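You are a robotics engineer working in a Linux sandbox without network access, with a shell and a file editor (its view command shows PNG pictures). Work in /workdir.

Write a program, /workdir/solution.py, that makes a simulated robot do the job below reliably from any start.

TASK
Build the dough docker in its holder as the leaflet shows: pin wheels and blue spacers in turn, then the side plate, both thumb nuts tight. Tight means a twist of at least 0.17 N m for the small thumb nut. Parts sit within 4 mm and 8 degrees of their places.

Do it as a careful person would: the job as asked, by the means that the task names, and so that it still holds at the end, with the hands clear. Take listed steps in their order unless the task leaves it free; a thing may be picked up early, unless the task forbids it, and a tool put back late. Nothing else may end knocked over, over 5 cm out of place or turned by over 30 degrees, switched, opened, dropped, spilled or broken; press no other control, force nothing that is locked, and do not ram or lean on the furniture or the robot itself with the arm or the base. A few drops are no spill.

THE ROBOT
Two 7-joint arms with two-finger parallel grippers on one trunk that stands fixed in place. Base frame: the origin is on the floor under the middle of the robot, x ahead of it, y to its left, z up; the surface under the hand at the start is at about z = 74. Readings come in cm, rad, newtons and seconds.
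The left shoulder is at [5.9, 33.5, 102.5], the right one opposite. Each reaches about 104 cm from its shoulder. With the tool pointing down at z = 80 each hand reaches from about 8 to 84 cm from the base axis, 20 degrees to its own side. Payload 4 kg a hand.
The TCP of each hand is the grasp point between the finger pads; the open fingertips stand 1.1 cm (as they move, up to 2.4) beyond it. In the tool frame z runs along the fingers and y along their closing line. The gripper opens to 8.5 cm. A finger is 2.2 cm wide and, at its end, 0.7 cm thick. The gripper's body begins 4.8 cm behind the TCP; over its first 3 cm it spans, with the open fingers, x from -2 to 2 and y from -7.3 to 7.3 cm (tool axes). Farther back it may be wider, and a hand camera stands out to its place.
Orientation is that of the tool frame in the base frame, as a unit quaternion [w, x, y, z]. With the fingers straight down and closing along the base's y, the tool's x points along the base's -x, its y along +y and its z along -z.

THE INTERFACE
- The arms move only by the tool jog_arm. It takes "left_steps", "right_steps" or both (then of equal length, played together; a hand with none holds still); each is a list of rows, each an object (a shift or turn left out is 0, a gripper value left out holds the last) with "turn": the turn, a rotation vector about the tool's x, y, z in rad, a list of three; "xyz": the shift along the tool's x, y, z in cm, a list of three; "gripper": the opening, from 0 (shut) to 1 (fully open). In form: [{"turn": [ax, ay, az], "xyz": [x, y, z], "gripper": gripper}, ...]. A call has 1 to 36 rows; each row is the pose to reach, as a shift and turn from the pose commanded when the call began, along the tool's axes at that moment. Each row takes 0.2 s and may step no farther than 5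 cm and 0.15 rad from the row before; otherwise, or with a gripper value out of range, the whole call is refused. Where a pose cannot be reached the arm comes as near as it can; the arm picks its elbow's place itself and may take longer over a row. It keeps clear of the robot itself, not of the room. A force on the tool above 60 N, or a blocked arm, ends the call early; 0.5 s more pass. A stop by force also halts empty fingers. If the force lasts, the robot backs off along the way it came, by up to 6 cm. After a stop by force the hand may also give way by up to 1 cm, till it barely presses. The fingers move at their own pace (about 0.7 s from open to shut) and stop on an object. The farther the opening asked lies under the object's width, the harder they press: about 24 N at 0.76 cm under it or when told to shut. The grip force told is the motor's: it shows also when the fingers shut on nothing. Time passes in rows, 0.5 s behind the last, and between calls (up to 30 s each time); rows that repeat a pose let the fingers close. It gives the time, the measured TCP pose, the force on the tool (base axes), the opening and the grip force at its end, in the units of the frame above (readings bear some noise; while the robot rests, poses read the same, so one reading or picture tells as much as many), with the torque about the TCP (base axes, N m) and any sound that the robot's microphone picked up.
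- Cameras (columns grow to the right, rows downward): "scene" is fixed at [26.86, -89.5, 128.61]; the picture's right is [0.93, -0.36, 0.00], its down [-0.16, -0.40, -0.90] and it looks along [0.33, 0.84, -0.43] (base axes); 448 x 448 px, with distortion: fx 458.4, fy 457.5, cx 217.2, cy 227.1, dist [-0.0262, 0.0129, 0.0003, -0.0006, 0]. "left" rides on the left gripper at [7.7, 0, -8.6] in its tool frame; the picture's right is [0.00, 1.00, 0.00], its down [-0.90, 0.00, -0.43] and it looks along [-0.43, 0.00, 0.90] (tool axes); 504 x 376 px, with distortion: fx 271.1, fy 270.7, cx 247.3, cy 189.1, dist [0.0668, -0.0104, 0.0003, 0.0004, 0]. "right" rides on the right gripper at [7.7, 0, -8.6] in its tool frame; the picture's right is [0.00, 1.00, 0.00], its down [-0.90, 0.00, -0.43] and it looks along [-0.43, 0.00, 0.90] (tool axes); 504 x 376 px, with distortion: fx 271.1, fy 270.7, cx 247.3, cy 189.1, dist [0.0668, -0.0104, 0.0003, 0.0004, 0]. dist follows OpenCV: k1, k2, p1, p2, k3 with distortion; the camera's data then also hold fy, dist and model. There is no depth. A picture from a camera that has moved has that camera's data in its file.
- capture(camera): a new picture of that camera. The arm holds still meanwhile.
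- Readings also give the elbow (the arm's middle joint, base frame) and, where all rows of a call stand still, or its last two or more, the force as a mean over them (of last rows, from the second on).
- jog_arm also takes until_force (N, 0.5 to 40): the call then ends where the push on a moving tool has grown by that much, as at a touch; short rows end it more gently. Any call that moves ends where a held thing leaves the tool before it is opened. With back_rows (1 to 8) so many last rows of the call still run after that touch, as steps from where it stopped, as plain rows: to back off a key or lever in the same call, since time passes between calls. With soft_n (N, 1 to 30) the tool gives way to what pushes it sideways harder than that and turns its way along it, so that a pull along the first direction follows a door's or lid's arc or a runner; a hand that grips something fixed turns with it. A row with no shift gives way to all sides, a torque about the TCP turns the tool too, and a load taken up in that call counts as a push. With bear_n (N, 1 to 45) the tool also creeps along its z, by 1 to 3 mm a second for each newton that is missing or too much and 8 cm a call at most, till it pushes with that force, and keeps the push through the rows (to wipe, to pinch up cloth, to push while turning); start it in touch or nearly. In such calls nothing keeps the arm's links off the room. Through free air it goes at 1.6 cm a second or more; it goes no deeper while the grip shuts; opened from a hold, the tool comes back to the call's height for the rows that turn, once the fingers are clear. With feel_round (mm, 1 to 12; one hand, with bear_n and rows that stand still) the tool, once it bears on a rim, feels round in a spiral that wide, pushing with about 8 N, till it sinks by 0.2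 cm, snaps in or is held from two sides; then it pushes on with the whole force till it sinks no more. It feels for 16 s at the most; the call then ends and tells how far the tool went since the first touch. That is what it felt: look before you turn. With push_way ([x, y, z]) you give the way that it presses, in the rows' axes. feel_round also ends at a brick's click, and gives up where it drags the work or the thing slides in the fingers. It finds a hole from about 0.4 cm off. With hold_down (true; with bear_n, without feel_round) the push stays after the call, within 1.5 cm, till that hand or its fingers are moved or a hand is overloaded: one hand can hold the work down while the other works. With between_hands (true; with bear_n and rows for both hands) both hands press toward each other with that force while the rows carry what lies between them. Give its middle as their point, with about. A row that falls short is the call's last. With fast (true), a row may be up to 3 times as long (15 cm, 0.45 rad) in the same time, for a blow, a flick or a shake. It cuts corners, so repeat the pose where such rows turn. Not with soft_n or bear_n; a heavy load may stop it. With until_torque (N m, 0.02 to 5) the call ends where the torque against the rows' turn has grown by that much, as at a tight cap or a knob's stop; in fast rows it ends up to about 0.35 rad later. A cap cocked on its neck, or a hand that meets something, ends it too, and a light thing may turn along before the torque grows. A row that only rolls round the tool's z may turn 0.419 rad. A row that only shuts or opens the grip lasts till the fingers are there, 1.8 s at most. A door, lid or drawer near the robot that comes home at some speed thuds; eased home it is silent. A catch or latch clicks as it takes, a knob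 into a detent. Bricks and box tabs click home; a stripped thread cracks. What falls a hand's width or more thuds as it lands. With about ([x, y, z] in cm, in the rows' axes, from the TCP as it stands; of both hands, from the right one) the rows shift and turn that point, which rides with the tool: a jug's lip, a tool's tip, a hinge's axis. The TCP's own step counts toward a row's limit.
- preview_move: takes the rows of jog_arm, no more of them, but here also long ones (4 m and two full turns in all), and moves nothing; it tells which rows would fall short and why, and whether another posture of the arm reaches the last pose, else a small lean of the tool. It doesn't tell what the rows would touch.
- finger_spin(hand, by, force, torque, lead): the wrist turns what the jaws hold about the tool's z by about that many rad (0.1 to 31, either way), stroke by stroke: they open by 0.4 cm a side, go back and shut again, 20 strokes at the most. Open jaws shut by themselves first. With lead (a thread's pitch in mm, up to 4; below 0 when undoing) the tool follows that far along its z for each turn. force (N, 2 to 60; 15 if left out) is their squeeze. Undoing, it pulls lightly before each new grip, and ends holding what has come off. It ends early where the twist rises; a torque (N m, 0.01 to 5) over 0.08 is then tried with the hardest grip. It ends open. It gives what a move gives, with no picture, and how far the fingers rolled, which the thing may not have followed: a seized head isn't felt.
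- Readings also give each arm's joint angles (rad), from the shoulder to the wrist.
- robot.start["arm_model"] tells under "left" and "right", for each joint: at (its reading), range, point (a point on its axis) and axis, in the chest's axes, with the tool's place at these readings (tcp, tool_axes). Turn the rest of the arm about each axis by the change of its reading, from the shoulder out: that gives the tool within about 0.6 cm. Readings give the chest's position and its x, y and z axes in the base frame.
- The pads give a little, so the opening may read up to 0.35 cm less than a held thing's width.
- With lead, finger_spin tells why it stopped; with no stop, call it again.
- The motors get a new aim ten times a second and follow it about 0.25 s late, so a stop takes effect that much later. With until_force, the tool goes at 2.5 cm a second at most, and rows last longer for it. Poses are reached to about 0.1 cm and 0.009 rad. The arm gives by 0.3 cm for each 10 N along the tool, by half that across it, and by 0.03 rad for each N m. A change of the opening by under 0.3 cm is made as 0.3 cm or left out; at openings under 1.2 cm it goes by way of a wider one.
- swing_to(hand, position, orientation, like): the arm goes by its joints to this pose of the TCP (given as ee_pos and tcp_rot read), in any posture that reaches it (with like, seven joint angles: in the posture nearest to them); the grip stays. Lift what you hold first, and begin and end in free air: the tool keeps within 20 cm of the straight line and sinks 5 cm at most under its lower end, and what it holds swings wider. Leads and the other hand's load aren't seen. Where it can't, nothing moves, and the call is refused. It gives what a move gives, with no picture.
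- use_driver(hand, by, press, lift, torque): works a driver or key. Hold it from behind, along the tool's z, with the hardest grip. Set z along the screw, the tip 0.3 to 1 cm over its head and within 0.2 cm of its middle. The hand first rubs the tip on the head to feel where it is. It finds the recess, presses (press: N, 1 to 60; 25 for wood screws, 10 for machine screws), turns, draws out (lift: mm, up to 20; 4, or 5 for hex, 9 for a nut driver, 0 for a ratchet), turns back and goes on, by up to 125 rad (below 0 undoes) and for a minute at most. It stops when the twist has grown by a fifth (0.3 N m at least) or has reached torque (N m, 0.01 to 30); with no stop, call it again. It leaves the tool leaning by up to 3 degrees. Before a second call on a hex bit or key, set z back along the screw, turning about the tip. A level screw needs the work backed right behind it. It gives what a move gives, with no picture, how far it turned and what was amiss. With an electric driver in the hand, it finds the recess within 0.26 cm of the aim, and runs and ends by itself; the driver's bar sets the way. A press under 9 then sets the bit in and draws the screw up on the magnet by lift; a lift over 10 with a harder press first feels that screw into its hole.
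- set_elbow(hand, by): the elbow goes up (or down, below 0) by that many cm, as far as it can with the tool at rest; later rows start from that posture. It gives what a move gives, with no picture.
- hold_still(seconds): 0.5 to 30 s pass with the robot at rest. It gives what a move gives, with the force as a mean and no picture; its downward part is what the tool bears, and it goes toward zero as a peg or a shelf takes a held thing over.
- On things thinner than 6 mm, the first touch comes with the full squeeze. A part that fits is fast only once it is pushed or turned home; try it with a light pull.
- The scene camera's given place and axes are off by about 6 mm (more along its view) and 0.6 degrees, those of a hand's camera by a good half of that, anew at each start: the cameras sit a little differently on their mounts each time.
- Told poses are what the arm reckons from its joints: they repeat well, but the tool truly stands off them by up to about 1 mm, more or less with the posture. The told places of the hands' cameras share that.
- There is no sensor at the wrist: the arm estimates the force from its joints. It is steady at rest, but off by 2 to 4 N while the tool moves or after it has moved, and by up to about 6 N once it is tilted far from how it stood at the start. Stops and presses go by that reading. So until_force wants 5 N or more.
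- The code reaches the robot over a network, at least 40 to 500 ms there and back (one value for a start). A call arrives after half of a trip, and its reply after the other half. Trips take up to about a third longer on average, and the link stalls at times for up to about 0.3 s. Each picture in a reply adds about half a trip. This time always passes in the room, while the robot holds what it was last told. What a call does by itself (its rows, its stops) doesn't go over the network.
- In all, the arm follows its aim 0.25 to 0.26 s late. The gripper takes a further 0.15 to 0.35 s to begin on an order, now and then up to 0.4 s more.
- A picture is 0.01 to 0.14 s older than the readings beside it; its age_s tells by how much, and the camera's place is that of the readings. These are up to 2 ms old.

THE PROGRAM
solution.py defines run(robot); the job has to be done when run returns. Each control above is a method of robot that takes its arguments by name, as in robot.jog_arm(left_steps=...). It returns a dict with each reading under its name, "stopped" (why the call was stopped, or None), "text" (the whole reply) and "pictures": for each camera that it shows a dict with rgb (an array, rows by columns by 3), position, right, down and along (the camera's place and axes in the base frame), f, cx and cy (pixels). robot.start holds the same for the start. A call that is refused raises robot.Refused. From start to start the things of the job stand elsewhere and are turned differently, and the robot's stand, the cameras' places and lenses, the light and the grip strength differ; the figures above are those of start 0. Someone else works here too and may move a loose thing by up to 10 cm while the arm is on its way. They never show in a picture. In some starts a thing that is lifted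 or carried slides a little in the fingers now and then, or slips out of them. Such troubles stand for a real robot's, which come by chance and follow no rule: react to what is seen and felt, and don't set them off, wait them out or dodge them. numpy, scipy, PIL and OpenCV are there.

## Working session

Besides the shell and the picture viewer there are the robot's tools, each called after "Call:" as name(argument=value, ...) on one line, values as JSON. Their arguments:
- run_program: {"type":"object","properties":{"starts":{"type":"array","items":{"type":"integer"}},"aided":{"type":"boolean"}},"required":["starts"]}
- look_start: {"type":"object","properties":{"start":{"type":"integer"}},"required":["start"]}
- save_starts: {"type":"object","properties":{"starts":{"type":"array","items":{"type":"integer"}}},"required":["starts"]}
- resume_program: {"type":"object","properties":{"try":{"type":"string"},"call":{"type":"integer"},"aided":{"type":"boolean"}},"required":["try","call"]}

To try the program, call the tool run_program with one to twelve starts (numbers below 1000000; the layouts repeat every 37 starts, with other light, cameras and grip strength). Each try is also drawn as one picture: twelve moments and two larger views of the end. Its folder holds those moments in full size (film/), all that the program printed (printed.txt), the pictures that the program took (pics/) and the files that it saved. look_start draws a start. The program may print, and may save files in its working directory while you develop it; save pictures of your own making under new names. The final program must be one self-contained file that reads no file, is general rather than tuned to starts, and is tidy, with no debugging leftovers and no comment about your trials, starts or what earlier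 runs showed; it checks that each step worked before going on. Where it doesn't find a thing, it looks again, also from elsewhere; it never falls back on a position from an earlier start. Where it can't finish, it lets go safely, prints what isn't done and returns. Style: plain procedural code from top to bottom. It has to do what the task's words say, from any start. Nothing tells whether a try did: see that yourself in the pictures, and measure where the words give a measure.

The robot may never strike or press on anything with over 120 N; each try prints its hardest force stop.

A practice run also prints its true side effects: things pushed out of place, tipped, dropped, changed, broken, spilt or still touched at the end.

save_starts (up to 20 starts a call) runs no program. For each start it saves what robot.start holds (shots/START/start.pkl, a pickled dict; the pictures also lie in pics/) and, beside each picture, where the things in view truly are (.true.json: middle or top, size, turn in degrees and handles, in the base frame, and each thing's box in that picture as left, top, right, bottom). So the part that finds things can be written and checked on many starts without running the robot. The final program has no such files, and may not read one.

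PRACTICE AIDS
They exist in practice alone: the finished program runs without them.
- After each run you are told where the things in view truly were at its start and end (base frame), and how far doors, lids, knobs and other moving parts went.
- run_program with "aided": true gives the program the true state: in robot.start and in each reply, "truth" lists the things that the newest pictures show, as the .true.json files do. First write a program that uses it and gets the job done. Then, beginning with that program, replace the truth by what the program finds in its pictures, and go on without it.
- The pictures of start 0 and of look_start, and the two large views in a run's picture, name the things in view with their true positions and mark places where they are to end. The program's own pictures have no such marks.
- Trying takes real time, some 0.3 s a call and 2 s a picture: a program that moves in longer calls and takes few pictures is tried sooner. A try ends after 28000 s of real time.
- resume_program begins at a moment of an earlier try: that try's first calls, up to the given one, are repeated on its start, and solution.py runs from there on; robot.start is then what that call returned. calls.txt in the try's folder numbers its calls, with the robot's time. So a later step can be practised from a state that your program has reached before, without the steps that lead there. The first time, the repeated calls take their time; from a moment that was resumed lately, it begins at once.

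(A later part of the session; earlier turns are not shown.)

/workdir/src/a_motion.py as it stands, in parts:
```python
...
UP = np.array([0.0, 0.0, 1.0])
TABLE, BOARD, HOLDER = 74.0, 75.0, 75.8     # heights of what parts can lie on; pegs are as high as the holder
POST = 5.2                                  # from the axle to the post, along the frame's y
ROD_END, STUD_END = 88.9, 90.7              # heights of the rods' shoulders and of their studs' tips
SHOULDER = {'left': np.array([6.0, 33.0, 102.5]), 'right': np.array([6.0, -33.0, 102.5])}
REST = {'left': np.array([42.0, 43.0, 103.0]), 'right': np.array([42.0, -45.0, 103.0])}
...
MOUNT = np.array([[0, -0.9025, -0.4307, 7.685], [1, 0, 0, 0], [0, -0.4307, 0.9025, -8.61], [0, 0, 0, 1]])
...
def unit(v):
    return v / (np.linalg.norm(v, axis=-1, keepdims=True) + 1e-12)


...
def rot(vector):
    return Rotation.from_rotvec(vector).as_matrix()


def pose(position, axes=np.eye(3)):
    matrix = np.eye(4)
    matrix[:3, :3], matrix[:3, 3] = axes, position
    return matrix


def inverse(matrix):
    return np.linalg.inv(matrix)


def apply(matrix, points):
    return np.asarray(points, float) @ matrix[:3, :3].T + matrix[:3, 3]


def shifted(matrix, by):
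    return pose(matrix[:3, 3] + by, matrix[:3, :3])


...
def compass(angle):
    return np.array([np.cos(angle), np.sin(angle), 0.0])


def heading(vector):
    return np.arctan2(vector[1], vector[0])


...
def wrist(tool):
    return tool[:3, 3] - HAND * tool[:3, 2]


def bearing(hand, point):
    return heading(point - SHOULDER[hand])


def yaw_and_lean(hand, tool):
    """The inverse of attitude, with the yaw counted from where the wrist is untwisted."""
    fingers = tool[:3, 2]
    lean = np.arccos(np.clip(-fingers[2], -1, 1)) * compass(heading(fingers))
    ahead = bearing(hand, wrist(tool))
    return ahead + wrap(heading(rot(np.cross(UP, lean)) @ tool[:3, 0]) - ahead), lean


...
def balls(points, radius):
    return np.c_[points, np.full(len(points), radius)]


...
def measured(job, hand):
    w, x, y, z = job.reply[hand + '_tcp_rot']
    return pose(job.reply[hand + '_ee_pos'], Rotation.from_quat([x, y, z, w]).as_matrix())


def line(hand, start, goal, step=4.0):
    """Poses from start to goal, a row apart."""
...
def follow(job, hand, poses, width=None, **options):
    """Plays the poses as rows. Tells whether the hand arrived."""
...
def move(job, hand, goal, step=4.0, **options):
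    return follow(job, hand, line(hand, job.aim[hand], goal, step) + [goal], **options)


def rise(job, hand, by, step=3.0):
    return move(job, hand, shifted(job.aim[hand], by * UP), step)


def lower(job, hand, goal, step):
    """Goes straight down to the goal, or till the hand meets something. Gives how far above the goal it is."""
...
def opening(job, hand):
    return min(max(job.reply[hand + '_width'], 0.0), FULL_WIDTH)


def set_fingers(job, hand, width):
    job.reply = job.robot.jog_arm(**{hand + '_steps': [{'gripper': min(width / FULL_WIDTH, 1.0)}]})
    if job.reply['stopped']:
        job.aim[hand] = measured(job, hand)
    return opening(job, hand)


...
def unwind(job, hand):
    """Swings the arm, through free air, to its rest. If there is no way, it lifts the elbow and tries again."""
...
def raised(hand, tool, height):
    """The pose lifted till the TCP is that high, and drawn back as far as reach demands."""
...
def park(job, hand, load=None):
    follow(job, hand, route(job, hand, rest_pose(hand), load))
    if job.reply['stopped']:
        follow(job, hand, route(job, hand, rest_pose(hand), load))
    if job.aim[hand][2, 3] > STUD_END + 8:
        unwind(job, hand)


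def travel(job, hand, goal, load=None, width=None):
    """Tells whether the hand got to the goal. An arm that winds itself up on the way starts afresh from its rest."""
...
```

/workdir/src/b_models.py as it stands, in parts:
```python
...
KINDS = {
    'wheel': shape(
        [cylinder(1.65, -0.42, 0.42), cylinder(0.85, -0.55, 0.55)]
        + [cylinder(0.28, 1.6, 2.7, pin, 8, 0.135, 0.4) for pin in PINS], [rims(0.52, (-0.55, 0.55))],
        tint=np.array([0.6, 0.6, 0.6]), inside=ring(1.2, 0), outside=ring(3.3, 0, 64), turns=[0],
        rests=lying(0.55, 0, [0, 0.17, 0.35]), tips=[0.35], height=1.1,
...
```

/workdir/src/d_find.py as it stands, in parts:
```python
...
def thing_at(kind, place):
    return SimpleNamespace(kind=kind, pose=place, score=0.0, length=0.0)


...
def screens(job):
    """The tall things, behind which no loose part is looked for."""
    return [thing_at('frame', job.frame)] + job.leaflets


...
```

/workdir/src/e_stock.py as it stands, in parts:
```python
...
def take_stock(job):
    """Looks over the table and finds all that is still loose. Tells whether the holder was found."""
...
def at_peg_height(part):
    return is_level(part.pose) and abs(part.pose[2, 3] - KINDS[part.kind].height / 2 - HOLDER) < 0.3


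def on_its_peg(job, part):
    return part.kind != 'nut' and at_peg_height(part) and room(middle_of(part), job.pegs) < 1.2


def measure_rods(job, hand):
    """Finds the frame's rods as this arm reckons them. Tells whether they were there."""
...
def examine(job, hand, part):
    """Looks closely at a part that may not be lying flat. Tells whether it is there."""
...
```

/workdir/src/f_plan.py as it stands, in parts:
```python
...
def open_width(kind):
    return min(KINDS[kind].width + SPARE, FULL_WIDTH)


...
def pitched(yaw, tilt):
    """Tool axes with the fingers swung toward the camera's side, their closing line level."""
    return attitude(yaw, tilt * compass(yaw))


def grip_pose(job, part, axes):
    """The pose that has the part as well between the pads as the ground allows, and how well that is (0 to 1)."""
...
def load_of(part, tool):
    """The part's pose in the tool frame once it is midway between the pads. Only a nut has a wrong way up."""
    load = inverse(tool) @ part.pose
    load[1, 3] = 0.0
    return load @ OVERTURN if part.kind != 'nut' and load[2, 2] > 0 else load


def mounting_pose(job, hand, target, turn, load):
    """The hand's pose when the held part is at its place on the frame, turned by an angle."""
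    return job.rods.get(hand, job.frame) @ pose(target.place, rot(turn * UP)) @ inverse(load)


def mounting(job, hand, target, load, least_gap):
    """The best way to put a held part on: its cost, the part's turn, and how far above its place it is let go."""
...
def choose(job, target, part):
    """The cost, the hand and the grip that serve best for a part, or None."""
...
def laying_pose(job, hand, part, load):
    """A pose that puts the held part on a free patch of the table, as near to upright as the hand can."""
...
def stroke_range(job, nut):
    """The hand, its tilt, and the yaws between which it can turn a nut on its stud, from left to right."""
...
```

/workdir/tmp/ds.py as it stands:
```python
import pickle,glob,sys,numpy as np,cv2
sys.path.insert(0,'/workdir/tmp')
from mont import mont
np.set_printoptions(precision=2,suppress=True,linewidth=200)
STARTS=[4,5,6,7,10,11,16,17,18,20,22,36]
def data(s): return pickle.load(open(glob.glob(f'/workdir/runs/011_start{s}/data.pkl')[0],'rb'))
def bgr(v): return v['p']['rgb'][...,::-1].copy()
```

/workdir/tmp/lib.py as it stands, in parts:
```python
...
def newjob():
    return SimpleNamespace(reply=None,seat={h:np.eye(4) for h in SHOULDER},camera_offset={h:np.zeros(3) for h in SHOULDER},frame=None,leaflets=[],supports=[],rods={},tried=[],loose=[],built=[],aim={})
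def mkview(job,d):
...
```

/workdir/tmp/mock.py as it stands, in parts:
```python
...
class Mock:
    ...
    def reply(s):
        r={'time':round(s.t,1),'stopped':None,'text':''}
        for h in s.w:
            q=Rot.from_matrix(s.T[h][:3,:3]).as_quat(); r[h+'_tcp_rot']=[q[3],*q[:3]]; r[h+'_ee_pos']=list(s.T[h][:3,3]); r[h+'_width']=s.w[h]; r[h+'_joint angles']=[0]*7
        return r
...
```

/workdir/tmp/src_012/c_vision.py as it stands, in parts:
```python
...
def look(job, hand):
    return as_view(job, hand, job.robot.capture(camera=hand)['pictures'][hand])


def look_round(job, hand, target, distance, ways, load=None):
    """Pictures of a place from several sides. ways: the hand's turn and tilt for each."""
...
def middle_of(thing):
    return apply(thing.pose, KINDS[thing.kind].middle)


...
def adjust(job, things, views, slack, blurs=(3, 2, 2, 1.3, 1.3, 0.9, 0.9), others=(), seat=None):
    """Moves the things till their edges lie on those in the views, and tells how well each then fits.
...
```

```bash
cd /workdir; cat > src/g_work.py <<'E'


# ---------------------------------------------------------------- handling the parts

ORDER = ([(kind, 0.0, 77.25 + 1.98 * k + up) for k in range(6) for kind, up in (('wheel', 0.0), ('spacer', 1.0))]
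         + [('plate', POST / 2, 89.2), ('nut', 0.0, 90.8), ('nut', POST, 90.8)])
OFFSETS = [(0, 0), (0, 0), (0.12, 0), (-0.12, 0), (0, 0.12), (0, -0.12), (0.24, 0), (-0.24, 0)]
SQUEEZE = 1.4                               # how much narrower than a part the fingers are told to shut
NUT_TRAVEL, PITCH = 0.55, 0.1               # from where a nut rests on its stud to the plate
TIGHT = 0.17                                # N m
TURNING_GRIP = 32.0                         # N: the pads slip on a nut well before its thread would strip


def target_of(kind, y, z):
    """A place on the frame. clear, entered: how far above it a part is free of the studs, and safely on its rod."""
    half = KINDS[kind].height / 2
    return SimpleNamespace(kind=kind, place=np.array([0.0, y, z]), hand='left' if kind == 'wheel' else 'right',
                           clear=STUD_END + half - z, entered=max(ROD_END - 0.55 + half - z, 0) * (kind != 'nut'))


def holding(job, hand, kind):
    """Whether the fingers are on a part the way they should be."""
    return abs(opening(job, hand) - KINDS[kind].width) < 0.35


def next_grip(job, target):
    """The part that is easiest to fetch, the hand for it and its pose. A part off its peg is looked at first."""
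    choices = [(choose(job, target, part), part) for part in job.loose if part.kind == target.kind]
    for choice, part in sorted(choices, key=lambda pair: pair[0][0] if pair[0] else np.inf):
        if not on_its_peg(job, part):
            viewer = choice[1] if choice else 'left' if middle_of(part)[1] > 0 else 'right'
            choice = choose(job, target, part) if examine(job, viewer, part) else None
            if choice is None or choice[1] != viewer:
                park(job, viewer)
        if choice:
            return part, choice[1], choice[2]
    return None


def pick(job, hand, part, tool):
    """Takes a part and lifts it. Gives its pose in the tool frame, or None."""
    model, expected = KINDS[part.kind], part.pose
    if not travel(job, hand, shifted(tool, 5 * UP), width=open_width(part.kind)):
        job.failed.append(tool)
        return None
    adjust(job, [part], [look(job, hand)], LEVEL / 3, (5, 4, 3, 2, 2, 1.3, 1.3, 0.9, 0.9), screens(job))
    if part.score < 0.3:
        job.failed.append(tool)
        return None
    tool = part.pose @ inverse(expected) @ tool
    if move(job, hand, shifted(tool, 2.6 * UP)) and lower(job, hand, tool, 0.45) < 0.25:
        set_fingers(job, hand, model.width - SQUEEZE)
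    if not holding(job, hand, part.kind):
        job.failed.append(tool)
        set_fingers(job, hand, open_width(part.kind))
        rise(job, hand, 5)
        return None
    job.squeeze[hand] = job.reply[hand + '_finger_force']
    view = look(job, hand)
    part.pose = view.tool @ load_of(part, view.tool)
    adjust(job, [part], [view], np.diag([0.15, 0.15, 0.01, 0, 0, 0.03]))
    job.loose = [other for other in job.loose if other is not part]
    rise(job, hand, 1.5, 0.4)
    rise(job, hand, 3.5, 2.0)
    return inverse(view.tool) @ part.pose


def check_load(job, kind, load, view):
    """Where the part now sits in the fingers, which it may have slid between."""
    view = SimpleNamespace(**{**vars(view), 'camera': MOUNT, 'tool': np.eye(4)})
    steady, slid = thing_at(kind, load), thing_at(kind, load)
    slack = np.diag([0, 0.05, 0, 0, 0, 0.0])
    slack[:3, 0] = 0.1 * np.cross(unit(load[:3, 3] - MOUNT[:3, 3]), [0, 1, 0])
    adjust(job, [steady], [view], slack, (2, 2, 1.3, 1.3, 0.9, 0.9))
    slack = np.diag([0.4, 0.05, 0.4, 0.01, 0.01 if kind == 'plate' else 0.15, 0.01])
    adjust(job, [slid], [view], slack, (10, 8, 6, 5, 4, 3, 2, 2, 1.3, 1.3, 0.9, 0.9))
    return slid.pose if slid.score > 1.15 * steady.score else steady.pose


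def aside(hand, tool):
    """A pose next to one over the frame, from which the camera sees the rods past the fingers."""
    return raised(hand, shifted(tool, -6 * compass(heading(tool[:3, 0]))), tool[2, 3] + 1)


def line_up(job, hand, target, turn, load):
    """Brings the held part over its rod and measures both. Gives the part's pose in the tool frame, or None."""
    hover = shifted(mounting_pose(job, hand, target, turn, load), (target.clear + 1.2) * UP)
    views = []
    for tool in (aside(hand, hover), hover):
        arrived = move(job, hand, tool, 2.5) if views else travel(job, hand, tool, load)
        if not arrived or not holding(job, hand, target.kind):
            return None
        views.append(look(job, hand))
        load = check_load(job, target.kind, load, views[-1])
        views[-1].held = [thing_at(target.kind, views[-1].tool @ load)]
    rods = thing_at('rods', job.rods[hand])
    adjust(job, [rods], views, np.diag([0.07, 0.07, 0.01, 0, 0, 0.005]), others=job.built)
    if rods.score < 0.1 and rods.length > 60:
        return None
    job.rods[hand] = rods.pose
    return load


def thread_on(job, hand, target, home, release):
    """Lowers the held part toward its place. Tells whether it got onto its rod."""
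    if not move(job, hand, shifted(home, (target.clear + 0.5) * UP)):
        return False
    if lower(job, hand, shifted(home, (target.entered - 0.05) * UP), 0.2) > 0.38:
        return False
    height = max(release, 0.3)
    if height > target.entered - 0.8 or not holding(job, hand, target.kind):
        return True
    return height + lower(job, hand, shifted(home, height * UP), 0.5) < target.entered - 0.2


def mount(job, hand, target, load):
    """Puts the held part on its rod and lets go. Tells whether it did, and gives the part's pose in the tool frame."""
    for x, y in OFFSETS:
        way = mounting(job, hand, target, load, -0.15)
        seen = way and line_up(job, hand, target, way[1], load)
        if seen is None:
            break
        load, tipped = seen, np.abs(seen[:3, 2] - load[:3, 2]).max() > 0.1
        if tipped:
            continue
        home = mounting_pose(job, hand, target, way[1], load)
        home = shifted(home, rot(heading(home[:3, 0]) * UP) @ [x, y, 0])
        on = thread_on(job, hand, target, home, way[2]) and holding(job, hand, target.kind)
        if on:
            set_fingers(job, hand, open_width(target.kind))
        move(job, hand, shifted(home, (target.clear + 1.5) * UP), 2.0 if on else 1.0)
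        if on or not holding(job, hand, target.kind):
            return on, load
    return False, load


def seated(job, hand, target, views):
    """The part at its place on the frame that best fits the views."""
    rests = KINDS[target.kind].rests[:3 if target.kind == 'wheel' else 1]
    tried = [thing_at(target.kind, job.rods[hand] @ pose(target.place, rest[:3, :3])) for rest in rests]
    for part in tried:
        adjust(job, [part], views, np.diag([0.05, 0.05, 0.05, 0, 0, 0.1]), others=[thing_at('rods', job.rods[hand])])
    return max(tried, key=lambda part: part.score)


def in_place(job, hand, target, let_go):
    """Looks for a part at its place on the frame; from several sides if a glance leaves doubt. Gives it, or None."""
    if let_go and move(job, hand, aside(hand, job.aim[hand])):
        part = seated(job, hand, target, [look(job, hand)])
        if part.score > 0.35:
            return part
    views = look_round(job, hand, apply(job.frame, target.place), 18, [(-1.0, 0.9), (0.0, 1.0), (1.0, 0.9)])
    part = seated(job, hand, target, views)
    return part if part.score > (0.27 if let_go else 0.35) else None


def lay_down(job, hand, part, load, origin):
    """Puts a held part on the table, or else back where it came from."""
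    for tool in (laying_pose(job, hand, part, load), origin):
        if tool is not None and travel(job, hand, shifted(tool, 4 * UP), load):
            break
    else:
        tool = shifted(job.aim[hand], (TABLE - job.aim[hand][2, 3]) * UP)
    lower(job, hand, tool, 0.4)
    set_fingers(job, hand, open_width(part.kind))
    rise(job, hand, 6, 2.0)


def fetch_and_mount(job, target, part, hand, tool):
    """One try with one part. Gives it as it sits on the frame, or None; either way the hand ends empty."""
    if hand not in job.rods and not measure_rods(job, hand):
        return None
    load = pick(job, hand, part, tool)
    if load is None:
        return None
    let_go, load = mount(job, hand, target, load)
    if not let_go and opening(job, hand) > KINDS[part.kind].width - SQUEEZE + 0.2:
        lay_down(job, hand, part, load, tool)
    elif np.linalg.norm((job.aim[hand] @ load)[:2, 3] - apply(job.frame, target.place)[:2]) < 2.5:
        return in_place(job, hand, target, let_go)
    return None


def add_part(job, target):
    """Puts one more part on the frame. After a mishap it takes stock and begins again."""
    for attempt in range(10):
        if attempt and not take_stock(job):
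            continue
        grip = next_grip(job, target)
        if grip is None:
            continue
        part, hand, tool = grip
        placed = fetch_and_mount(job, target, part, hand, tool)
        if placed:
            job.built.append(placed)
        park(job, hand)
        if placed:
            return True
    return False


def roll(job, hand, nut, tilt, start, end, sink=0.0):
    """Swings the hand round a nut, from one yaw to another."""
    shares = np.linspace(0, 1, int(np.ceil(abs(end - start) / (0.13 if tilt else 0.4))) + 1)
    poses = [shifted(grip_pose(job, nut, pitched(start + (end - start) * s, tilt))[0], -sink * s * UP) for s in shares]
    return follow(job, hand, line(hand, job.aim[hand], poses[0])[:-1] + poses)


def tighten(job, nut, free_turn):
    """Turns a nut by long strokes while it runs free, then by short ones. Gives a twist that it bore twice."""
    way = stroke_range(job, nut)
    if way is None:
        return 0.0
    hand, tilt, first, last = way
    yaw, turned_by, twists = (first + last) / 2, 0.0, [0.0, 0.0]
    tool = grip_pose(job, nut, pitched(yaw, tilt))[0]
    shut = KINDS['nut'].width - 0.76 * TURNING_GRIP / job.squeeze[hand]
    if travel(job, hand, shifted(tool, 3 * UP), width=open_width('nut')) and lower(job, hand, tool, 0.4) < 0.4:
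        while turned_by < free_turn + 30 and sorted(twists)[-2] < 1.2 * TIGHT:
            stroke = min(max(free_turn - turned_by, 0.3 if turned_by < free_turn + 6 else 1.0), first - last)
            if yaw - stroke < last - 1e-6:
                roll(job, hand, nut, tilt, yaw, first)
                yaw = first
            set_fingers(job, hand, shut if job.squeeze[hand] > TURNING_GRIP else 0.0)
            if not holding(job, hand, 'nut'):
                break
            roll(job, hand, nut, tilt, yaw, yaw - stroke, 0.03 + stroke * PITCH / (2 * np.pi))
            moment = job.reply[hand + '_moment'][2]
            set_fingers(job, hand, KINDS['nut'].width + 0.9)
            twists.append(moment - job.reply[hand + '_moment'][2])
            yaw, turned_by = yaw - stroke, turned_by + stroke
        set_fingers(job, hand, open_width('nut'))
        roll(job, hand, nut, tilt, yaw, (first + last) / 2)
    rise(job, hand, 3)
    park(job, hand)
    return sorted(twists)[-2]


def build(job):
    """Takes the leaflet's steps in turn. Gives what is left undone."""
    for hand in SHOULDER:
        unwind(job, hand)
    if not any(take_stock(job) for _ in range(3)):
        return 'the holder was not found, nothing is built'
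    for number, (kind, y, z) in enumerate(ORDER, 1):
        if not add_part(job, target_of(kind, y, z)):
            return f'part {number} of {len(ORDER)} ({kind}) and those after it are not on'
        if kind == 'nut':
            nut = job.built[-1]
            nut.pose = shifted(nut.pose, -NUT_TRAVEL * UP)
            if not any(tighten(job, nut, turn) >= TIGHT for turn in (2 * np.pi * NUT_TRAVEL / PITCH + 2, 0)):
                return f'part {number} of {len(ORDER)} (nut) is not tight, and any after it is not on'
    return None


def let_go_safely(job):
    """Sets down whatever is still held, right below the hand, and takes both hands away."""
    for hand in SHOULDER:
        job.aim[hand] = measured(job, hand)
        if job.reply[hand + '_finger_force'] > 5:
            lower(job, hand, shifted(job.aim[hand], (TABLE - job.aim[hand][2, 3]) * UP), 0.4)
            set_fingers(job, hand, opening(job, hand) + SPARE)
        move(job, hand, raised(hand, job.aim[hand], REST[hand][2]), 2.0)
        park(job, hand)


def run(robot):
    job = SimpleNamespace(robot=robot, reply=robot.start, aim={}, seat={}, camera_offset={}, squeeze={},
                          calibrated=False, surveys=0, frame=None, rods={}, supports=[], leaflets=[],
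                          pegs=np.zeros((0, 4)), loose=[], built=[], failed=[])
    for hand in SHOULDER:
        job.aim[hand], job.seat[hand], job.squeeze[hand] = measured(job, hand), np.eye(4), TURNING_GRIP
        job.camera_offset[hand] = robot.start['pictures'][hand]['position'] - (job.aim[hand] @ MOUNT)[:3, 3]
    try:
        undone = build(job)
    except robot.Refused as refusal:
        undone = f'the robot refused a move ({refusal}) with {len(job.built)} of {len(ORDER)} parts on'
        let_go_safely(job)
    print('Not done: ' + undone if undone else 'The dough docker is built, with both nuts tight.')
E
sed -i 's/tried=\[\]/failed=[],pegs=np.zeros((0,4))/' tmp/lib.py
cat > tmp/t17.py <<'E'
from lib import *
np.set_printoptions(precision=2,suppress=True,linewidth=220)
for s in [int(a) for a in sys.argv[1:]]:
    job=pickle.load(open(f'job{s}.pkl','rb')); t0=time.time(); out=[]; job.failed=[]
    job.pegs=np.vstack([balls(apply(p.pose,KINDS[p.kind].peg),.45) for p in job.loose if at_peg_height(p)])
    print('==',s,'axle',job.frame[:2,3],sum(on_its_peg(job,p) for p in job.loose))
    for kind,y,z in ORDER:
        tg=target_of(kind,y,z)
        for again in range(3):
            c,part=min([(choose(job,tg,p),p) for p in job.loose if p.kind==kind and (not again or p is part)],key=lambda c:c[0][0] if c[0] else 99)
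            job.loose=[o for o in job.loose if o is not part]
            if c is None: out.append(kind+' NONE'); break
            cost,hand,tool=c; load=load_of(part,tool)
            w=mounting(job,hand,tg,load,-.15)
            def d(t): 
                yaw,lean=yaw_and_lean(hand,t); return 't%.1f/%.1f'%(np.arcsin(t[2,0]),yaw-bearing(hand,wrist(t)))
            if w is None:
                t=laying_pose(job,hand,part,load); part.pose=t@load; out.append(f'{kind[0]}{hand[0]} c{cost:.1f} {d(tool)} LAY {np.degrees(np.arccos(part.pose[2,2])):.0f}'); job.loose.append(part)
            else: out.append(f'{kind[0]}{hand[0]} c{cost:.1f} {d(tool)}>{d(mounting_pose(job,hand,tg,w[1],load))} r{w[2]:.1f} x{load[0,3]:.1f}'); break
        part.pose=job.frame@pose(tg.place); job.built.append(part)
        if kind=='nut':
            part.pose[2,3]=90.25; r=stroke_range(job,part); out.append('stroke '+(str(r) if r is None else f'{r[0]} {r[1]} {r[2]-r[3]:.1f}'))
    print(' | '.join(out[k] for k in (0,1,2,10,11))); print('   ',' | '.join(out[12:]),round(time.time()-t0))
E
cd tmp; (python3 t17.py 4 5 6 7 10 11 > a.txt &  python3 t17.py 16 17 18 20 22 36 > b.txt; wait); cat a.txt b.txt
```

```text
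== 4 axle [74.49 -9.01] 13
wr c0.6 t0.7/-0.0>t0.7/0.3 r1.7 x-0.2 | sr c0.8 t0.7/0.1>t0.7/-0.1 r1.1 x-0.3 | wr c0.6 t0.7/0.2>t0.7/0.3 r0.2 x-0.2 | wl c0.2 t0.6/0.2>t0.6/-0.6 r1.8 x0.0 | sr c1.4 t0.8/0.4>t0.8/-0.5 r0.7 x-0.3
    pr c0.5 t0.5/-0.2>t0.5/-0.5 r0.0 x-0.2 | nr c0.0 t0.7/-0.1>t0.7/-0.1 r0.0 x-0.8 | stroke right 0.25 1.8 | nr c0.1 t0.7/-0.2>t0.7/0.2 r0.0 x-0.8 | stroke right 0.35 1.8 48
== 5 axle [ 59.46 -14.02] 13
wl c0.4 t0.7/-0.0>t0.7/1.5 r1.7 x-0.2 | sr c0.8 t0.7/-0.1>t0.7/-0.1 r1.1 x-0.3 | wl c0.3 t0.7/0.0>t0.7/1.5 r0.2 x-0.1 | wl c0.1 t0.6/-0.4>t0.6/-0.8 r0.8 x0.0 | sr c1.4 t0.7/0.4>t0.7/-0.5 r0.7 x-0.3
    pr c0.5 t0.5/0.1>t0.5/-0.5 r0.0 x-0.2 | nr c0.0 t0.7/-0.2>t0.7/-0.1 r0.0 x-0.8 | stroke right 0.0 4.6 | nr c0.3 t0.7/-1.8>t0.7/0.2 r0.0 x-0.8 | stroke right 0.0 4.6 86
== 6 axle [59.51 -4.06] 13
wl c0.3 t0.7/0.0>t0.7/1.5 r1.7 x-0.2 | sr c0.8 t0.7/-0.0>t0.7/0.0 r1.1 x-0.3 | wl c0.2 t0.6/-0.1>t0.6/1.4 r0.7 x0.0 | wl c0.2 t0.5/0.6>t0.5/-0.6 r0.8 x0.0 | sr c1.4 t0.8/0.3>t0.8/-0.8 r0.7 x-0.3
    pr c0.5 t0.5/0.2>t0.5/-0.7 r0.0 x-0.2 | nr c0.0 t0.7/-0.2>t0.7/0.0 r0.0 x-0.8 | stroke right 0.0 4.6 | nr c0.1 t0.7/-1.1>t0.7/-0.1 r0.0 x-0.8 | stroke right 0.0 4.6 94
== 7 axle [ 64.53 -19.  ] 13
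wr c0.7 t0.7/0.0>t0.7/0.4 r1.7 x-0.2 | sr c0.8 t0.7/-0.1>t0.7/0.0 r1.1 x-0.3 | wr c0.6 t0.7/-0.1>t0.7/0.4 r0.2 x-0.2 | wl c0.1 t0.6/0.2>t0.6/-0.7 r0.8 x0.0 | sr c1.4 t0.8/0.4>t0.8/-0.4 r0.7 x-0.3
    pr c0.5 t0.5/0.0>t0.5/-0.4 r0.0 x-0.1 | nr c0.1 t0.6/-0.4>t0.6/0.0 r0.0 x-0.8 | stroke right 0.0 4.6 | nr c0.1 t0.6/0.9>t0.6/-0.1 r0.0 x-0.8 | stroke right 0.0 4.6 69
== 10 axle [ 74.52 -23.99] 13
wr c0.7 t0.7/0.1>t0.7/0.6 r1.7 x-0.1 | sr c0.8 t0.7/0.1>t0.7/0.2 r1.1 x-0.3 | wr c0.6 t0.7/0.2>t0.7/0.6 r0.2 x-0.1 | wr c0.9 t1.0/0.3>t1.0/0.6 r0.2 x-0.4 | sr c1.4 t0.8/-0.2>t0.8/-0.2 r0.7 x-0.3
    pr c0.5 t0.5/-0.1>t0.5/-0.2 r0.0 x-0.2 | nr c0.0 t0.7/0.2>t0.7/-0.2 r0.0 x-0.8 | stroke right 0.15 2.4 | nr c0.0 t0.7/0.3>t0.7/0.1 r0.0 x-0.8 | stroke right 0.15 2.0 43
== 11 axle [ 54.39 -19.05] 13
wl c0.5 t0.7/0.1>t0.7/1.6 r1.7 x-0.2 | sr c0.8 t0.7/-0.1>t0.7/-0.0 r1.1 x-0.3 | wl c0.5 t0.7/0.1>t0.7/1.6 r0.2 x-0.1 | wl c0.2 t0.6/0.8>t0.6/-0.6 r0.8 x0.0 | sr c1.4 t0.7/-0.4>t0.7/-0.5 r0.7 x-0.3
    pr c0.5 t0.5/0.5>t0.5/-0.5 r0.0 x-0.2 | nr c0.0 t0.7/0.1>t0.7/-0.0 r0.0 x-0.8 | stroke right 0.0 4.6 | nr c2.1 t-0.7/-1.0>t0.9/-0.2 r0.0 x-0.2 | stroke right 0.0 4.6 107
== 16 axle [ 74.42 -14.03] 13
wr c0.6 t0.7/-0.0>t0.7/0.4 r1.7 x-0.2 | sr c0.8 t0.7/-0.2>t0.7/-0.0 r1.1 x-0.3 | wr c0.6 t0.7/0.2>t0.7/0.4 r0.2 x-0.2 | wl c0.2 t0.7/0.3>t0.7/-0.6 r1.8 x-0.2 | sr c1.4 t0.8/0.4>t0.8/-0.4 r0.7 x-0.3
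    pr c0.5 t0.5/-0.1>t0.5/-0.4 r0.0 x-0.1 | nr c0.0 t0.7/-0.1>t0.7/-0.0 r0.0 x-0.8 | stroke right 0.25 2.2 | nr c2.0 t0.4/0.1>t-1.2/1.6 r0.0 x0.3 | stroke right 0.25 1.8 39
== 17 axle [64.46 -9.02] 13
wl c0.3 t0.7/-0.2>t0.7/1.4 r1.7 x-0.1 | sr c0.8 t0.7/0.2>t0.7/-0.2 r1.1 x-0.3 | wl c0.3 t0.7/0.2>t0.7/1.4 r0.2 x-0.2 | wl c0.2 t0.5/-0.3>t0.5/-0.5 r0.8 x0.0 | sr c1.4 t0.8/-0.4>t0.8/-0.6 r0.7 x-0.3
    pr c0.5 t0.5/-0.2>t0.5/-0.5 r0.0 x-0.2 | nr c0.1 t0.7/0.8>t0.7/-0.2 r0.0 x-0.8 | stroke right 0.0 4.6 | nr c5.1 t0.0/1.1 LAY 42 | nr c0.4 t-0.3/1.5>t0.4/0.2 r0.0 x0.2 | stroke right 0.0 4.6 79
== 18 axle [ 64.49 -19.04] 13
wr c0.7 t0.7/-0.0>t0.7/0.4 r1.7 x-0.2 | sr c0.8 t0.7/0.0>t0.7/0.0 r1.1 x-0.3 | wr c0.6 t0.7/0.1>t0.7/0.4 r0.2 x-0.2 | wl c0.1 t0.6/0.4>t0.6/-0.7 r0.8 x0.0 | sr c1.4 t0.7/0.6>t0.7/-0.4 r0.7 x-0.3
    pr c0.5 t0.5/0.8>t0.5/-0.4 r0.0 x-0.2 | nr c0.0 t0.7/0.2>t0.7/0.0 r0.0 x-0.8 | stroke right 0.0 4.6 | nr c0.6 t0.0/0.7>t1.0/0.1 r0.0 x-0.5 | stroke right 0.0 4.6 75
== 20 axle [ 64.49 -19.  ] 13
wr c0.7 t0.7/-0.2>t0.7/0.4 r1.7 x-0.1 | sr c0.8 t0.7/-0.1>t0.7/0.0 r1.1 x-0.3 | wr c0.6 t0.7/0.2>t0.7/0.4 r0.2 x-0.1 | wl c0.1 t0.6/-0.3>t0.6/-0.7 r0.8 x0.0 | sr c1.4 t0.8/-0.4>t0.8/-0.4 r0.7 x-0.3
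    pr c0.5 t0.5/0.2>t0.5/-0.4 r0.0 x-0.1 | nr c0.2 t0.5/0.1>t0.5/0.0 r0.0 x-0.7 | stroke right 0.0 4.6 | nr c1.0 t0.0/1.4>t1.1/-0.2 r0.0 x-0.7 | stroke right 0.0 4.6 57
== 22 axle [ 69.52 -24.03] 13
wr c0.7 t0.7/-0.1>t0.7/0.6 r1.7 x-0.2 | sr c0.8 t0.7/-0.0>t0.7/0.2 r1.1 x-0.3 | wr c0.6 t0.7/0.2>t0.7/0.6 r0.2 x-0.2 | wl c0.3 t0.7/0.3>t0.7/-0.4 r1.8 x-0.1 | sr c1.4 t0.8/-0.3>t0.8/-0.2 r0.7 x-0.3
    pr c0.5 t0.5/0.2>t0.5/-0.2 r0.0 x-0.2 | nr c0.0 t0.7/0.2>t0.7/0.2 r0.0 x-0.8 | stroke right 0.0 4.6 | nr c0.5 t-0.5/-2.4>t0.5/0.2 r0.0 x0.3 | stroke right 0.0 4.6 65
== 36 axle [ 64.5  -13.98] 13
wr c0.7 t0.7/0.3>t0.7/0.3 r1.7 x-0.2 | sr c0.8 t0.7/0.2>t0.7/-0.1 r1.1 x-0.3 | wl c0.6 t0.4/-0.1>t0.4/-0.7 r6.7 x0.0 | wl c0.1 t0.6/-0.3>t0.6/-0.8 r0.8 x-0.0 | sr c1.4 t0.8/0.4>t0.8/-0.5 r0.7 x-0.3
    pr c0.5 t0.5/-0.1>t0.5/-0.5 r0.0 x-0.2 | nr c0.0 t0.7/0.2>t0.7/-0.1 r0.0 x-0.8 | stroke right 0.0 4.6 | nr c4.6 t0.0/0.2 LAY 22 | nr c0.3 t0.2/-1.6>t0.6/-0.2 r0.0 x-0.6 | stroke right 0.0 4.6 89
```

```bash
cd /workdir && cat mk.sh && wc -l src/*.py && cat src/a_motion.py
```

```text
#!/bin/sh
# dev: with logging; final: without
cd /workdir
if [ "$1" = final ]; then cat src/[a-y]_*.py > solution.py; else cat src/[a-z]_*.py > solution.py; fi
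python3 -c "import ast;ast.parse(open('/workdir/solution.py').read())" && wc -l solution.py
  342 src/a_motion.py
  120 src/b_models.py
  171 src/c_vision.py
  119 src/d_find.py
   98 src/e_stock.py
  178 src/f_plan.py
  279 src/g_work.py
   80 src/z_debug.py
 1387 total
"""Builds the dough docker: wheels and spacers in turn, the side plate, both thumb nuts.

Lengths are in cm and angles in rad. A pose is a 4 x 4 matrix in the base frame.
"""
from types import SimpleNamespace

import cv2
import numpy as np
from scipy import ndimage
from scipy.optimize import least_squares
from scipy.spatial.transform import Rotation

UP = np.array([0.0, 0.0, 1.0])
TABLE, BOARD, HOLDER = 74.0, 75.0, 75.8     # heights of what parts can lie on; pegs are as high as the holder
POST = 5.2                                  # from the axle to the post, along the frame's y
ROD_END, STUD_END = 88.9, 90.7              # heights of the rods' shoulders and of their studs' tips

SHOULDER = {'left': np.array([6.0, 33.0, 102.5]), 'right': np.array([6.0, -33.0, 102.5])}
REST = {'left': np.array([42.0, 43.0, 103.0]), 'right': np.array([42.0, -45.0, 103.0])}
UNWOUND = [0, 0.4, 0, 1.4, 0, 1.3, 0]       # joint angles with the elbow up and the wrist straight
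UPPER_ARM, FOREARM, HAND = 42.08, 31.43, 30.95
REACH = 71.0                                # shoulder to wrist, with a reserve
FULL_WIDTH = 8.52

# A hand's camera in the tool frame, how far off that mount it may sit, and a line of sight past the fingers.
MOUNT = np.array([[0, -0.9025, -0.4307, 7.685], [1, 0, 0, 0], [0, -0.4307, 0.9025, -8.61], [0, 0, 0, 1]])
SEAT_SLACK = np.array([0.25, 0.25, 0.45, 0.005, 0.005, 0.005])
GAZE = np.array([-0.26, 0.0, 0.966])


# ---------------------------------------------------------------- geometry

def unit(v):
    return v / (np.linalg.norm(v, axis=-1, keepdims=True) + 1e-12)


def wrap(angle, period=2 * np.pi):
    return (angle + period / 2) % period - period / 2


def rot(vector):
    return Rotation.from_rotvec(vector).as_matrix()


def pose(position, axes=np.eye(3)):
    matrix = np.eye(4)
    matrix[:3, :3], matrix[:3, 3] = axes, position
    return matrix


def inverse(matrix):
    return np.linalg.inv(matrix)


def apply(matrix, points):
    return np.asarray(points, float) @ matrix[:3, :3].T + matrix[:3, 3]


def shifted(matrix, by):
    return pose(matrix[:3, 3] + by, matrix[:3, :3])


def turned(matrix, vector, point):
    """The pose turned by a rotation vector about a point."""
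    turn = rot(vector)
    return pose(point + turn @ (matrix[:3, 3] - point), turn @ matrix[:3, :3])


def compass(angle):
    return np.array([np.cos(angle), np.sin(angle), 0.0])


def heading(vector):
    return np.arctan2(vector[1], vector[0])


def ring(radius, z, count=32):
    angles = np.arange(count) * 2 * np.pi / count
    return np.c_[radius * np.cos(angles), radius * np.sin(angles), np.full(count, z)]


def grid(*ranges):
    return np.stack(np.meshgrid(*ranges, indexing='ij'), -1).reshape(-1, len(ranges)).astype(float)


# ---------------------------------------------------------------- the arm and its room

def attitude(yaw, lean):
    """Tool axes: fingers down, camera toward yaw, then the fingers swung out toward lean by its length."""
    return rot(np.cross(lean, UP)) @ rot(yaw * UP) @ np.diag([1.0, -1.0, -1.0])


def wrist(tool):
    return tool[:3, 3] - HAND * tool[:3, 2]


def bearing(hand, point):
    return heading(point - SHOULDER[hand])


def yaw_and_lean(hand, tool):
    """The inverse of attitude, with the yaw counted from where the wrist is untwisted."""
    fingers = tool[:3, 2]
    lean = np.arccos(np.clip(-fingers[2], -1, 1)) * compass(heading(fingers))
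    ahead = bearing(hand, wrist(tool))
    return ahead + wrap(heading(rot(np.cross(UP, lean)) @ tool[:3, 0]) - ahead), lean


def reachable(hand, tool, reach=REACH):
    arm = wrist(tool) - SHOULDER[hand]
    length = np.linalg.norm(arm)
    if not 28 < length <= reach or np.hypot(*arm[:2]) < 18:
        return False
    along = (length ** 2 + FOREARM ** 2 - UPPER_ARM ** 2) / (2 * length)
    forearm = along * unit(arm) - np.sqrt(FOREARM ** 2 - along ** 2) * unit(UP - arm * arm[2] / length ** 2)
    twist = yaw_and_lean(hand, tool)[0] - heading(arm)
    return unit(forearm) @ tool[:3, 2] > np.cos(1.9) and abs(twist) < 2.6


def fingertip(width):
    """How far the fingertips stand beyond the TCP."""
    return np.sqrt(5.75 ** 2 - (width / 2 - 0.57) ** 2) - 3.3


def hand_boxes(width):
    """The hand as boxes in the tool frame, for y >= 0: lowest and highest corners."""
    tip, side = fingertip(width), width / 2
    return np.array([
        [[-1.1, side, tip - 3.9], [1.1, side + 0.75, tip]],
        [[-0.9, side, tip - 4.5], [0.9, side + 1.35, tip - 0.6]],
        [[-1.8, side, tip - 5.5], [1.8, side + 3.2, tip - 3.9]],
        [[-2.0, side / 2, -4.8], [2.0, max(side + 3.4, 5.6), tip - 5.0]],
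        [[-2.0, 0.0, -10.0], [2.0, 7.1, -4.8]],
        [[-5.7, 0.0, -HAND - 4], [4.5, 4.5, -8.4]],
        [[4.0, 0.0, -12.2], [10.2, 2.0, -8.3]],
        [[4.0, 0.0, -17.0], [8.5, 4.7, -13.5]]])


def clearance(tool, width, balls):
    """The least gap between the hand and obstacles given as rows of x, y, z and radius."""
    points = (balls[:, :3] - tool[:3, 3]) @ tool[:3, :3]
    points[:, 1] = np.abs(points[:, 1])
    boxes = hand_boxes(width)
    outside = np.maximum(np.maximum(boxes[:, :1] - points, points - boxes[:, 1:]), 0)
    return (np.sqrt((outside ** 2).sum(-1)) - balls[:, 3]).min(initial=99.0)


def room(point, balls):
    return (np.linalg.norm(balls[:, :3] - point, axis=1) - balls[:, 3]).min(initial=99.0)


def lowest(tool, width):
    """The height of each of the hand's boxes at its lowest corner."""
    boxes, (x, y, z) = hand_boxes(width), tool[2, :3]
    return tool[2, 3] + (boxes[..., 0] * x).min(1) - boxes[:, 1, 1] * abs(y) + (boxes[..., 2] * z).min(1)


def balls(points, radius):
    return np.c_[points, np.full(len(points), radius)]


def obstacles(job, leave_out=None):
    """The frame with what is on it, the leaflet, the boards' pegs and the loose parts."""
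    found = [job.pegs]
    if job.frame is not None:
        rod, stud = np.arange(77, ROD_END - 0.3, 0.5), np.arange(ROD_END, STUD_END - 0.2, 0.25)
        for points, radius in ((grid([0], [0], rod), 0.5),
                               (grid([0], [POST], rod), 0.65),
                               (grid([0], [0, POST], stud), 0.3),
                               (grid([0], np.arange(7, 17.1, 0.7), [83]), 1.4),
                               (grid([-1.5, 0, 1.5], [12, 13.5, 15], np.arange(76, 83.6, 1)), 0.8),
                               (grid([-1.5, 0, 1.5], np.arange(-1.5, 7, 1), [76.4]), 0.6)):
            found.append(balls(apply(job.frame, points), radius))
    for thing in job.leaflets + job.loose + job.built:
        if thing is not leave_out:
            found.append(balls(apply(thing.pose, KINDS[thing.kind].filling), KINDS[thing.kind].ball))
    return np.vstack(found)


def ground(job, points):
    """The height of the table, the board or the holder under each point."""
    heights = np.full(len(points), TABLE)
    for support in job.supports:
        planes = KINDS[support.kind].planes[0]
        over = (apply(inverse(support.pose), points) @ planes[:4, :3].T < planes[:4, 3] + 0.2).all(1)
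        heights[over] = np.maximum(heights[over], planes[-1, 3])
    return heights


# ---------------------------------------------------------------- moving

def measured(job, hand):
    w, x, y, z = job.reply[hand + '_tcp_rot']
    return pose(job.reply[hand + '_ee_pos'], Rotation.from_quat([x, y, z, w]).as_matrix())


def line(hand, start, goal, step=4.0):
    """Poses from start to goal, a row apart."""
    (yaw0, lean0), (yaw1, lean1) = yaw_and_lean(hand, start), yaw_and_lean(hand, goal)
    shift = goal[:3, 3] - start[:3, 3]
    turn = np.hypot(yaw1 - yaw0, np.linalg.norm(lean1 - lean0))
    count = int(np.ceil(max(np.linalg.norm(shift) / step, turn / 0.125, 1e-3)))
    return [pose(start[:3, 3] + shift * s, attitude(yaw0 + (yaw1 - yaw0) * s, lean0 + (lean1 - lean0) * s))
            for s in np.arange(1, count + 1) / count]


def follow(job, hand, poses, width=None, **options):
    """Plays the poses as rows. Tells whether the hand arrived."""
    poses = list(poses)
    while poses:
        back, rows = inverse(job.aim[hand]), []
        while poses and len(rows) < 36:
            step = back @ poses[0]
            turn = Rotation.from_matrix(step[:3, :3]).as_rotvec()
            if np.linalg.norm(turn) > 2.7:
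                break
            rows.append({'xyz': step[:3, 3].tolist(), 'turn': turn.tolist()})
            if width is not None:
                rows[-1]['gripper'] = min(width / FULL_WIDTH, 1.0)
            job.aim[hand] = poses.pop(0)
        job.reply = job.robot.jog_arm(**{hand + '_steps': rows}, **options)
        miss = inverse(job.aim[hand]) @ measured(job, hand)
        if job.reply['stopped'] or np.linalg.norm(miss[:3, 3]) > 0.9 or np.trace(miss[:3, :3]) < 2.995:
            job.aim[hand] = measured(job, hand)
            return False
    return True


def move(job, hand, goal, step=4.0, **options):
    return follow(job, hand, line(hand, job.aim[hand], goal, step) + [goal], **options)


def rise(job, hand, by, step=3.0):
    return move(job, hand, shifted(job.aim[hand], by * UP), step)


def lower(job, hand, goal, step):
    """Goes straight down to the goal, or till the hand meets something. Gives how far above the goal it is."""
    move(job, hand, goal, step, until_force=7)
    short = measured(job, hand)[2, 3] - goal[2, 3]
    if "row's line" in (job.reply['stopped'] or ''):
        job.aim[hand] = shifted(goal, short * UP)
    return short


def opening(job, hand):
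    return min(max(job.reply[hand + '_width'], 0.0), FULL_WIDTH)


def set_fingers(job, hand, width):
    job.reply = job.robot.jog_arm(**{hand + '_steps': [{'gripper': min(width / FULL_WIDTH, 1.0)}]})
    if job.reply['stopped']:
        job.aim[hand] = measured(job, hand)
    return opening(job, hand)


def rest_pose(hand):
    ahead = bearing(hand, REST[hand])
    return pose(REST[hand], attitude(ahead, 0.15 * compass(ahead)))


def unwind(job, hand):
    """Swings the arm, through free air, to its rest. If there is no way, it lifts the elbow and tries again."""
    tool = rest_pose(hand)
    x, y, z, w = Rotation.from_matrix(tool[:3, :3]).as_quat()
    for _ in range(2):
        try:
            job.reply = job.robot.swing_to(hand=hand, position=tool[:3, 3].tolist(), orientation=[w, x, y, z],
                                           like=UNWOUND)
            job.aim[hand] = measured(job, hand) if job.reply['stopped'] else tool
            return
        except job.robot.Refused:
            job.reply = job.robot.set_elbow(hand=hand, by=40)


def raised(hand, tool, height):
    """The pose lifted till the TCP is that high, and drawn back as far as reach demands."""
    tool = shifted(tool, max(height - tool[2, 3], 0) * UP)
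    for _ in range(30):
        if np.linalg.norm(wrist(tool) - SHOULDER[hand]) <= REACH:
            break
        tool = shifted(tool, -0.7 * compass(bearing(hand, wrist(tool))))
    return tool


def route(job, hand, goal, load=None, width=None):
    """The lowest way to the goal that clears everything. load: the held part's pose in the tool frame."""
    things, start, now = obstacles(job), job.aim[hand], opening(job, hand)

    def gap(tool):
        gaps = [clearance(tool, w, things) for w in {now, now if width is None else width}]
        if load is not None:
            gaps.append(room((tool @ load)[:3, 3], things) - 2.7)
        return min(gaps + [lowest(tool, now).min() - HOLDER])

    ways = [[goal]]
    ways += [[raised(hand, start, z), raised(hand, goal, z), goal] for z in (86, 92, 96, 99, 103, 107)]
    ways += [[raised(hand, start, z), rest_pose(hand), raised(hand, goal, z), goal] for z in (86, 99)]
    wanted, best = min(2.5, gap(start), gap(goal)) - 0.15, None
    for corners in ways:
        poses = []
        for before, corner in zip([start] + corners, corners):
            if not np.allclose(before, corner, atol=1e-3) or corner is goal:
                poses += line(hand, before, corner, 4.0 if load is None else 2.5) + [corner]
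        between = [(a + b) / 2 for a, b in zip([start] + poses, poses)]
        margin = min(map(gap, poses + between)) - 5 * (not all(reachable(hand, p, REACH + 1.5) for p in poses))
        if best is None or margin > best[0]:
            best = margin, poses
        if margin >= wanted:
            break
    return best[1]


def park(job, hand, load=None):
    follow(job, hand, route(job, hand, rest_pose(hand), load))
    if job.reply['stopped']:
        follow(job, hand, route(job, hand, rest_pose(hand), load))
    if job.aim[hand][2, 3] > STUD_END + 8:
        unwind(job, hand)


def travel(job, hand, goal, load=None, width=None):
    """Tells whether the hand got to the goal. An arm that winds itself up on the way starts afresh from its rest."""
    if follow(job, hand, route(job, hand, goal, load, width), width):
        return True
    if job.reply['stopped']:
        return False
    park(job, hand, load)
    return follow(job, hand, route(job, hand, goal, load, width), width)


def viewpoint(job, hand, target, distance, turn=0.0, tilt=0.0):
    """A pose from which the hand's camera sees the target, leaning out no more than it has to."""
    things, ahead = obstacles(job), bearing(hand, target)
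    for farther in (0, 3, 6, 10, 15, 20):
        for more in (0, 0.08, 0.16, 0.24, 0.32, 0.4, 0.5, 0.6, 0.7, 0.8, 0.9, 1.0, -0.15, -0.3, -0.5):
            axes = attitude(ahead + turn, min(tilt + more, 1.3) * compass(ahead))
            tool = pose(target - axes @ (MOUNT[:3, 3] + (distance + farther) * GAZE), axes)
            if (reachable(hand, tool) and lowest(tool, FULL_WIDTH).min() > HOLDER + 3
                    and clearance(tool, FULL_WIDTH, things) > 2.5):
                return tool
    return None
```

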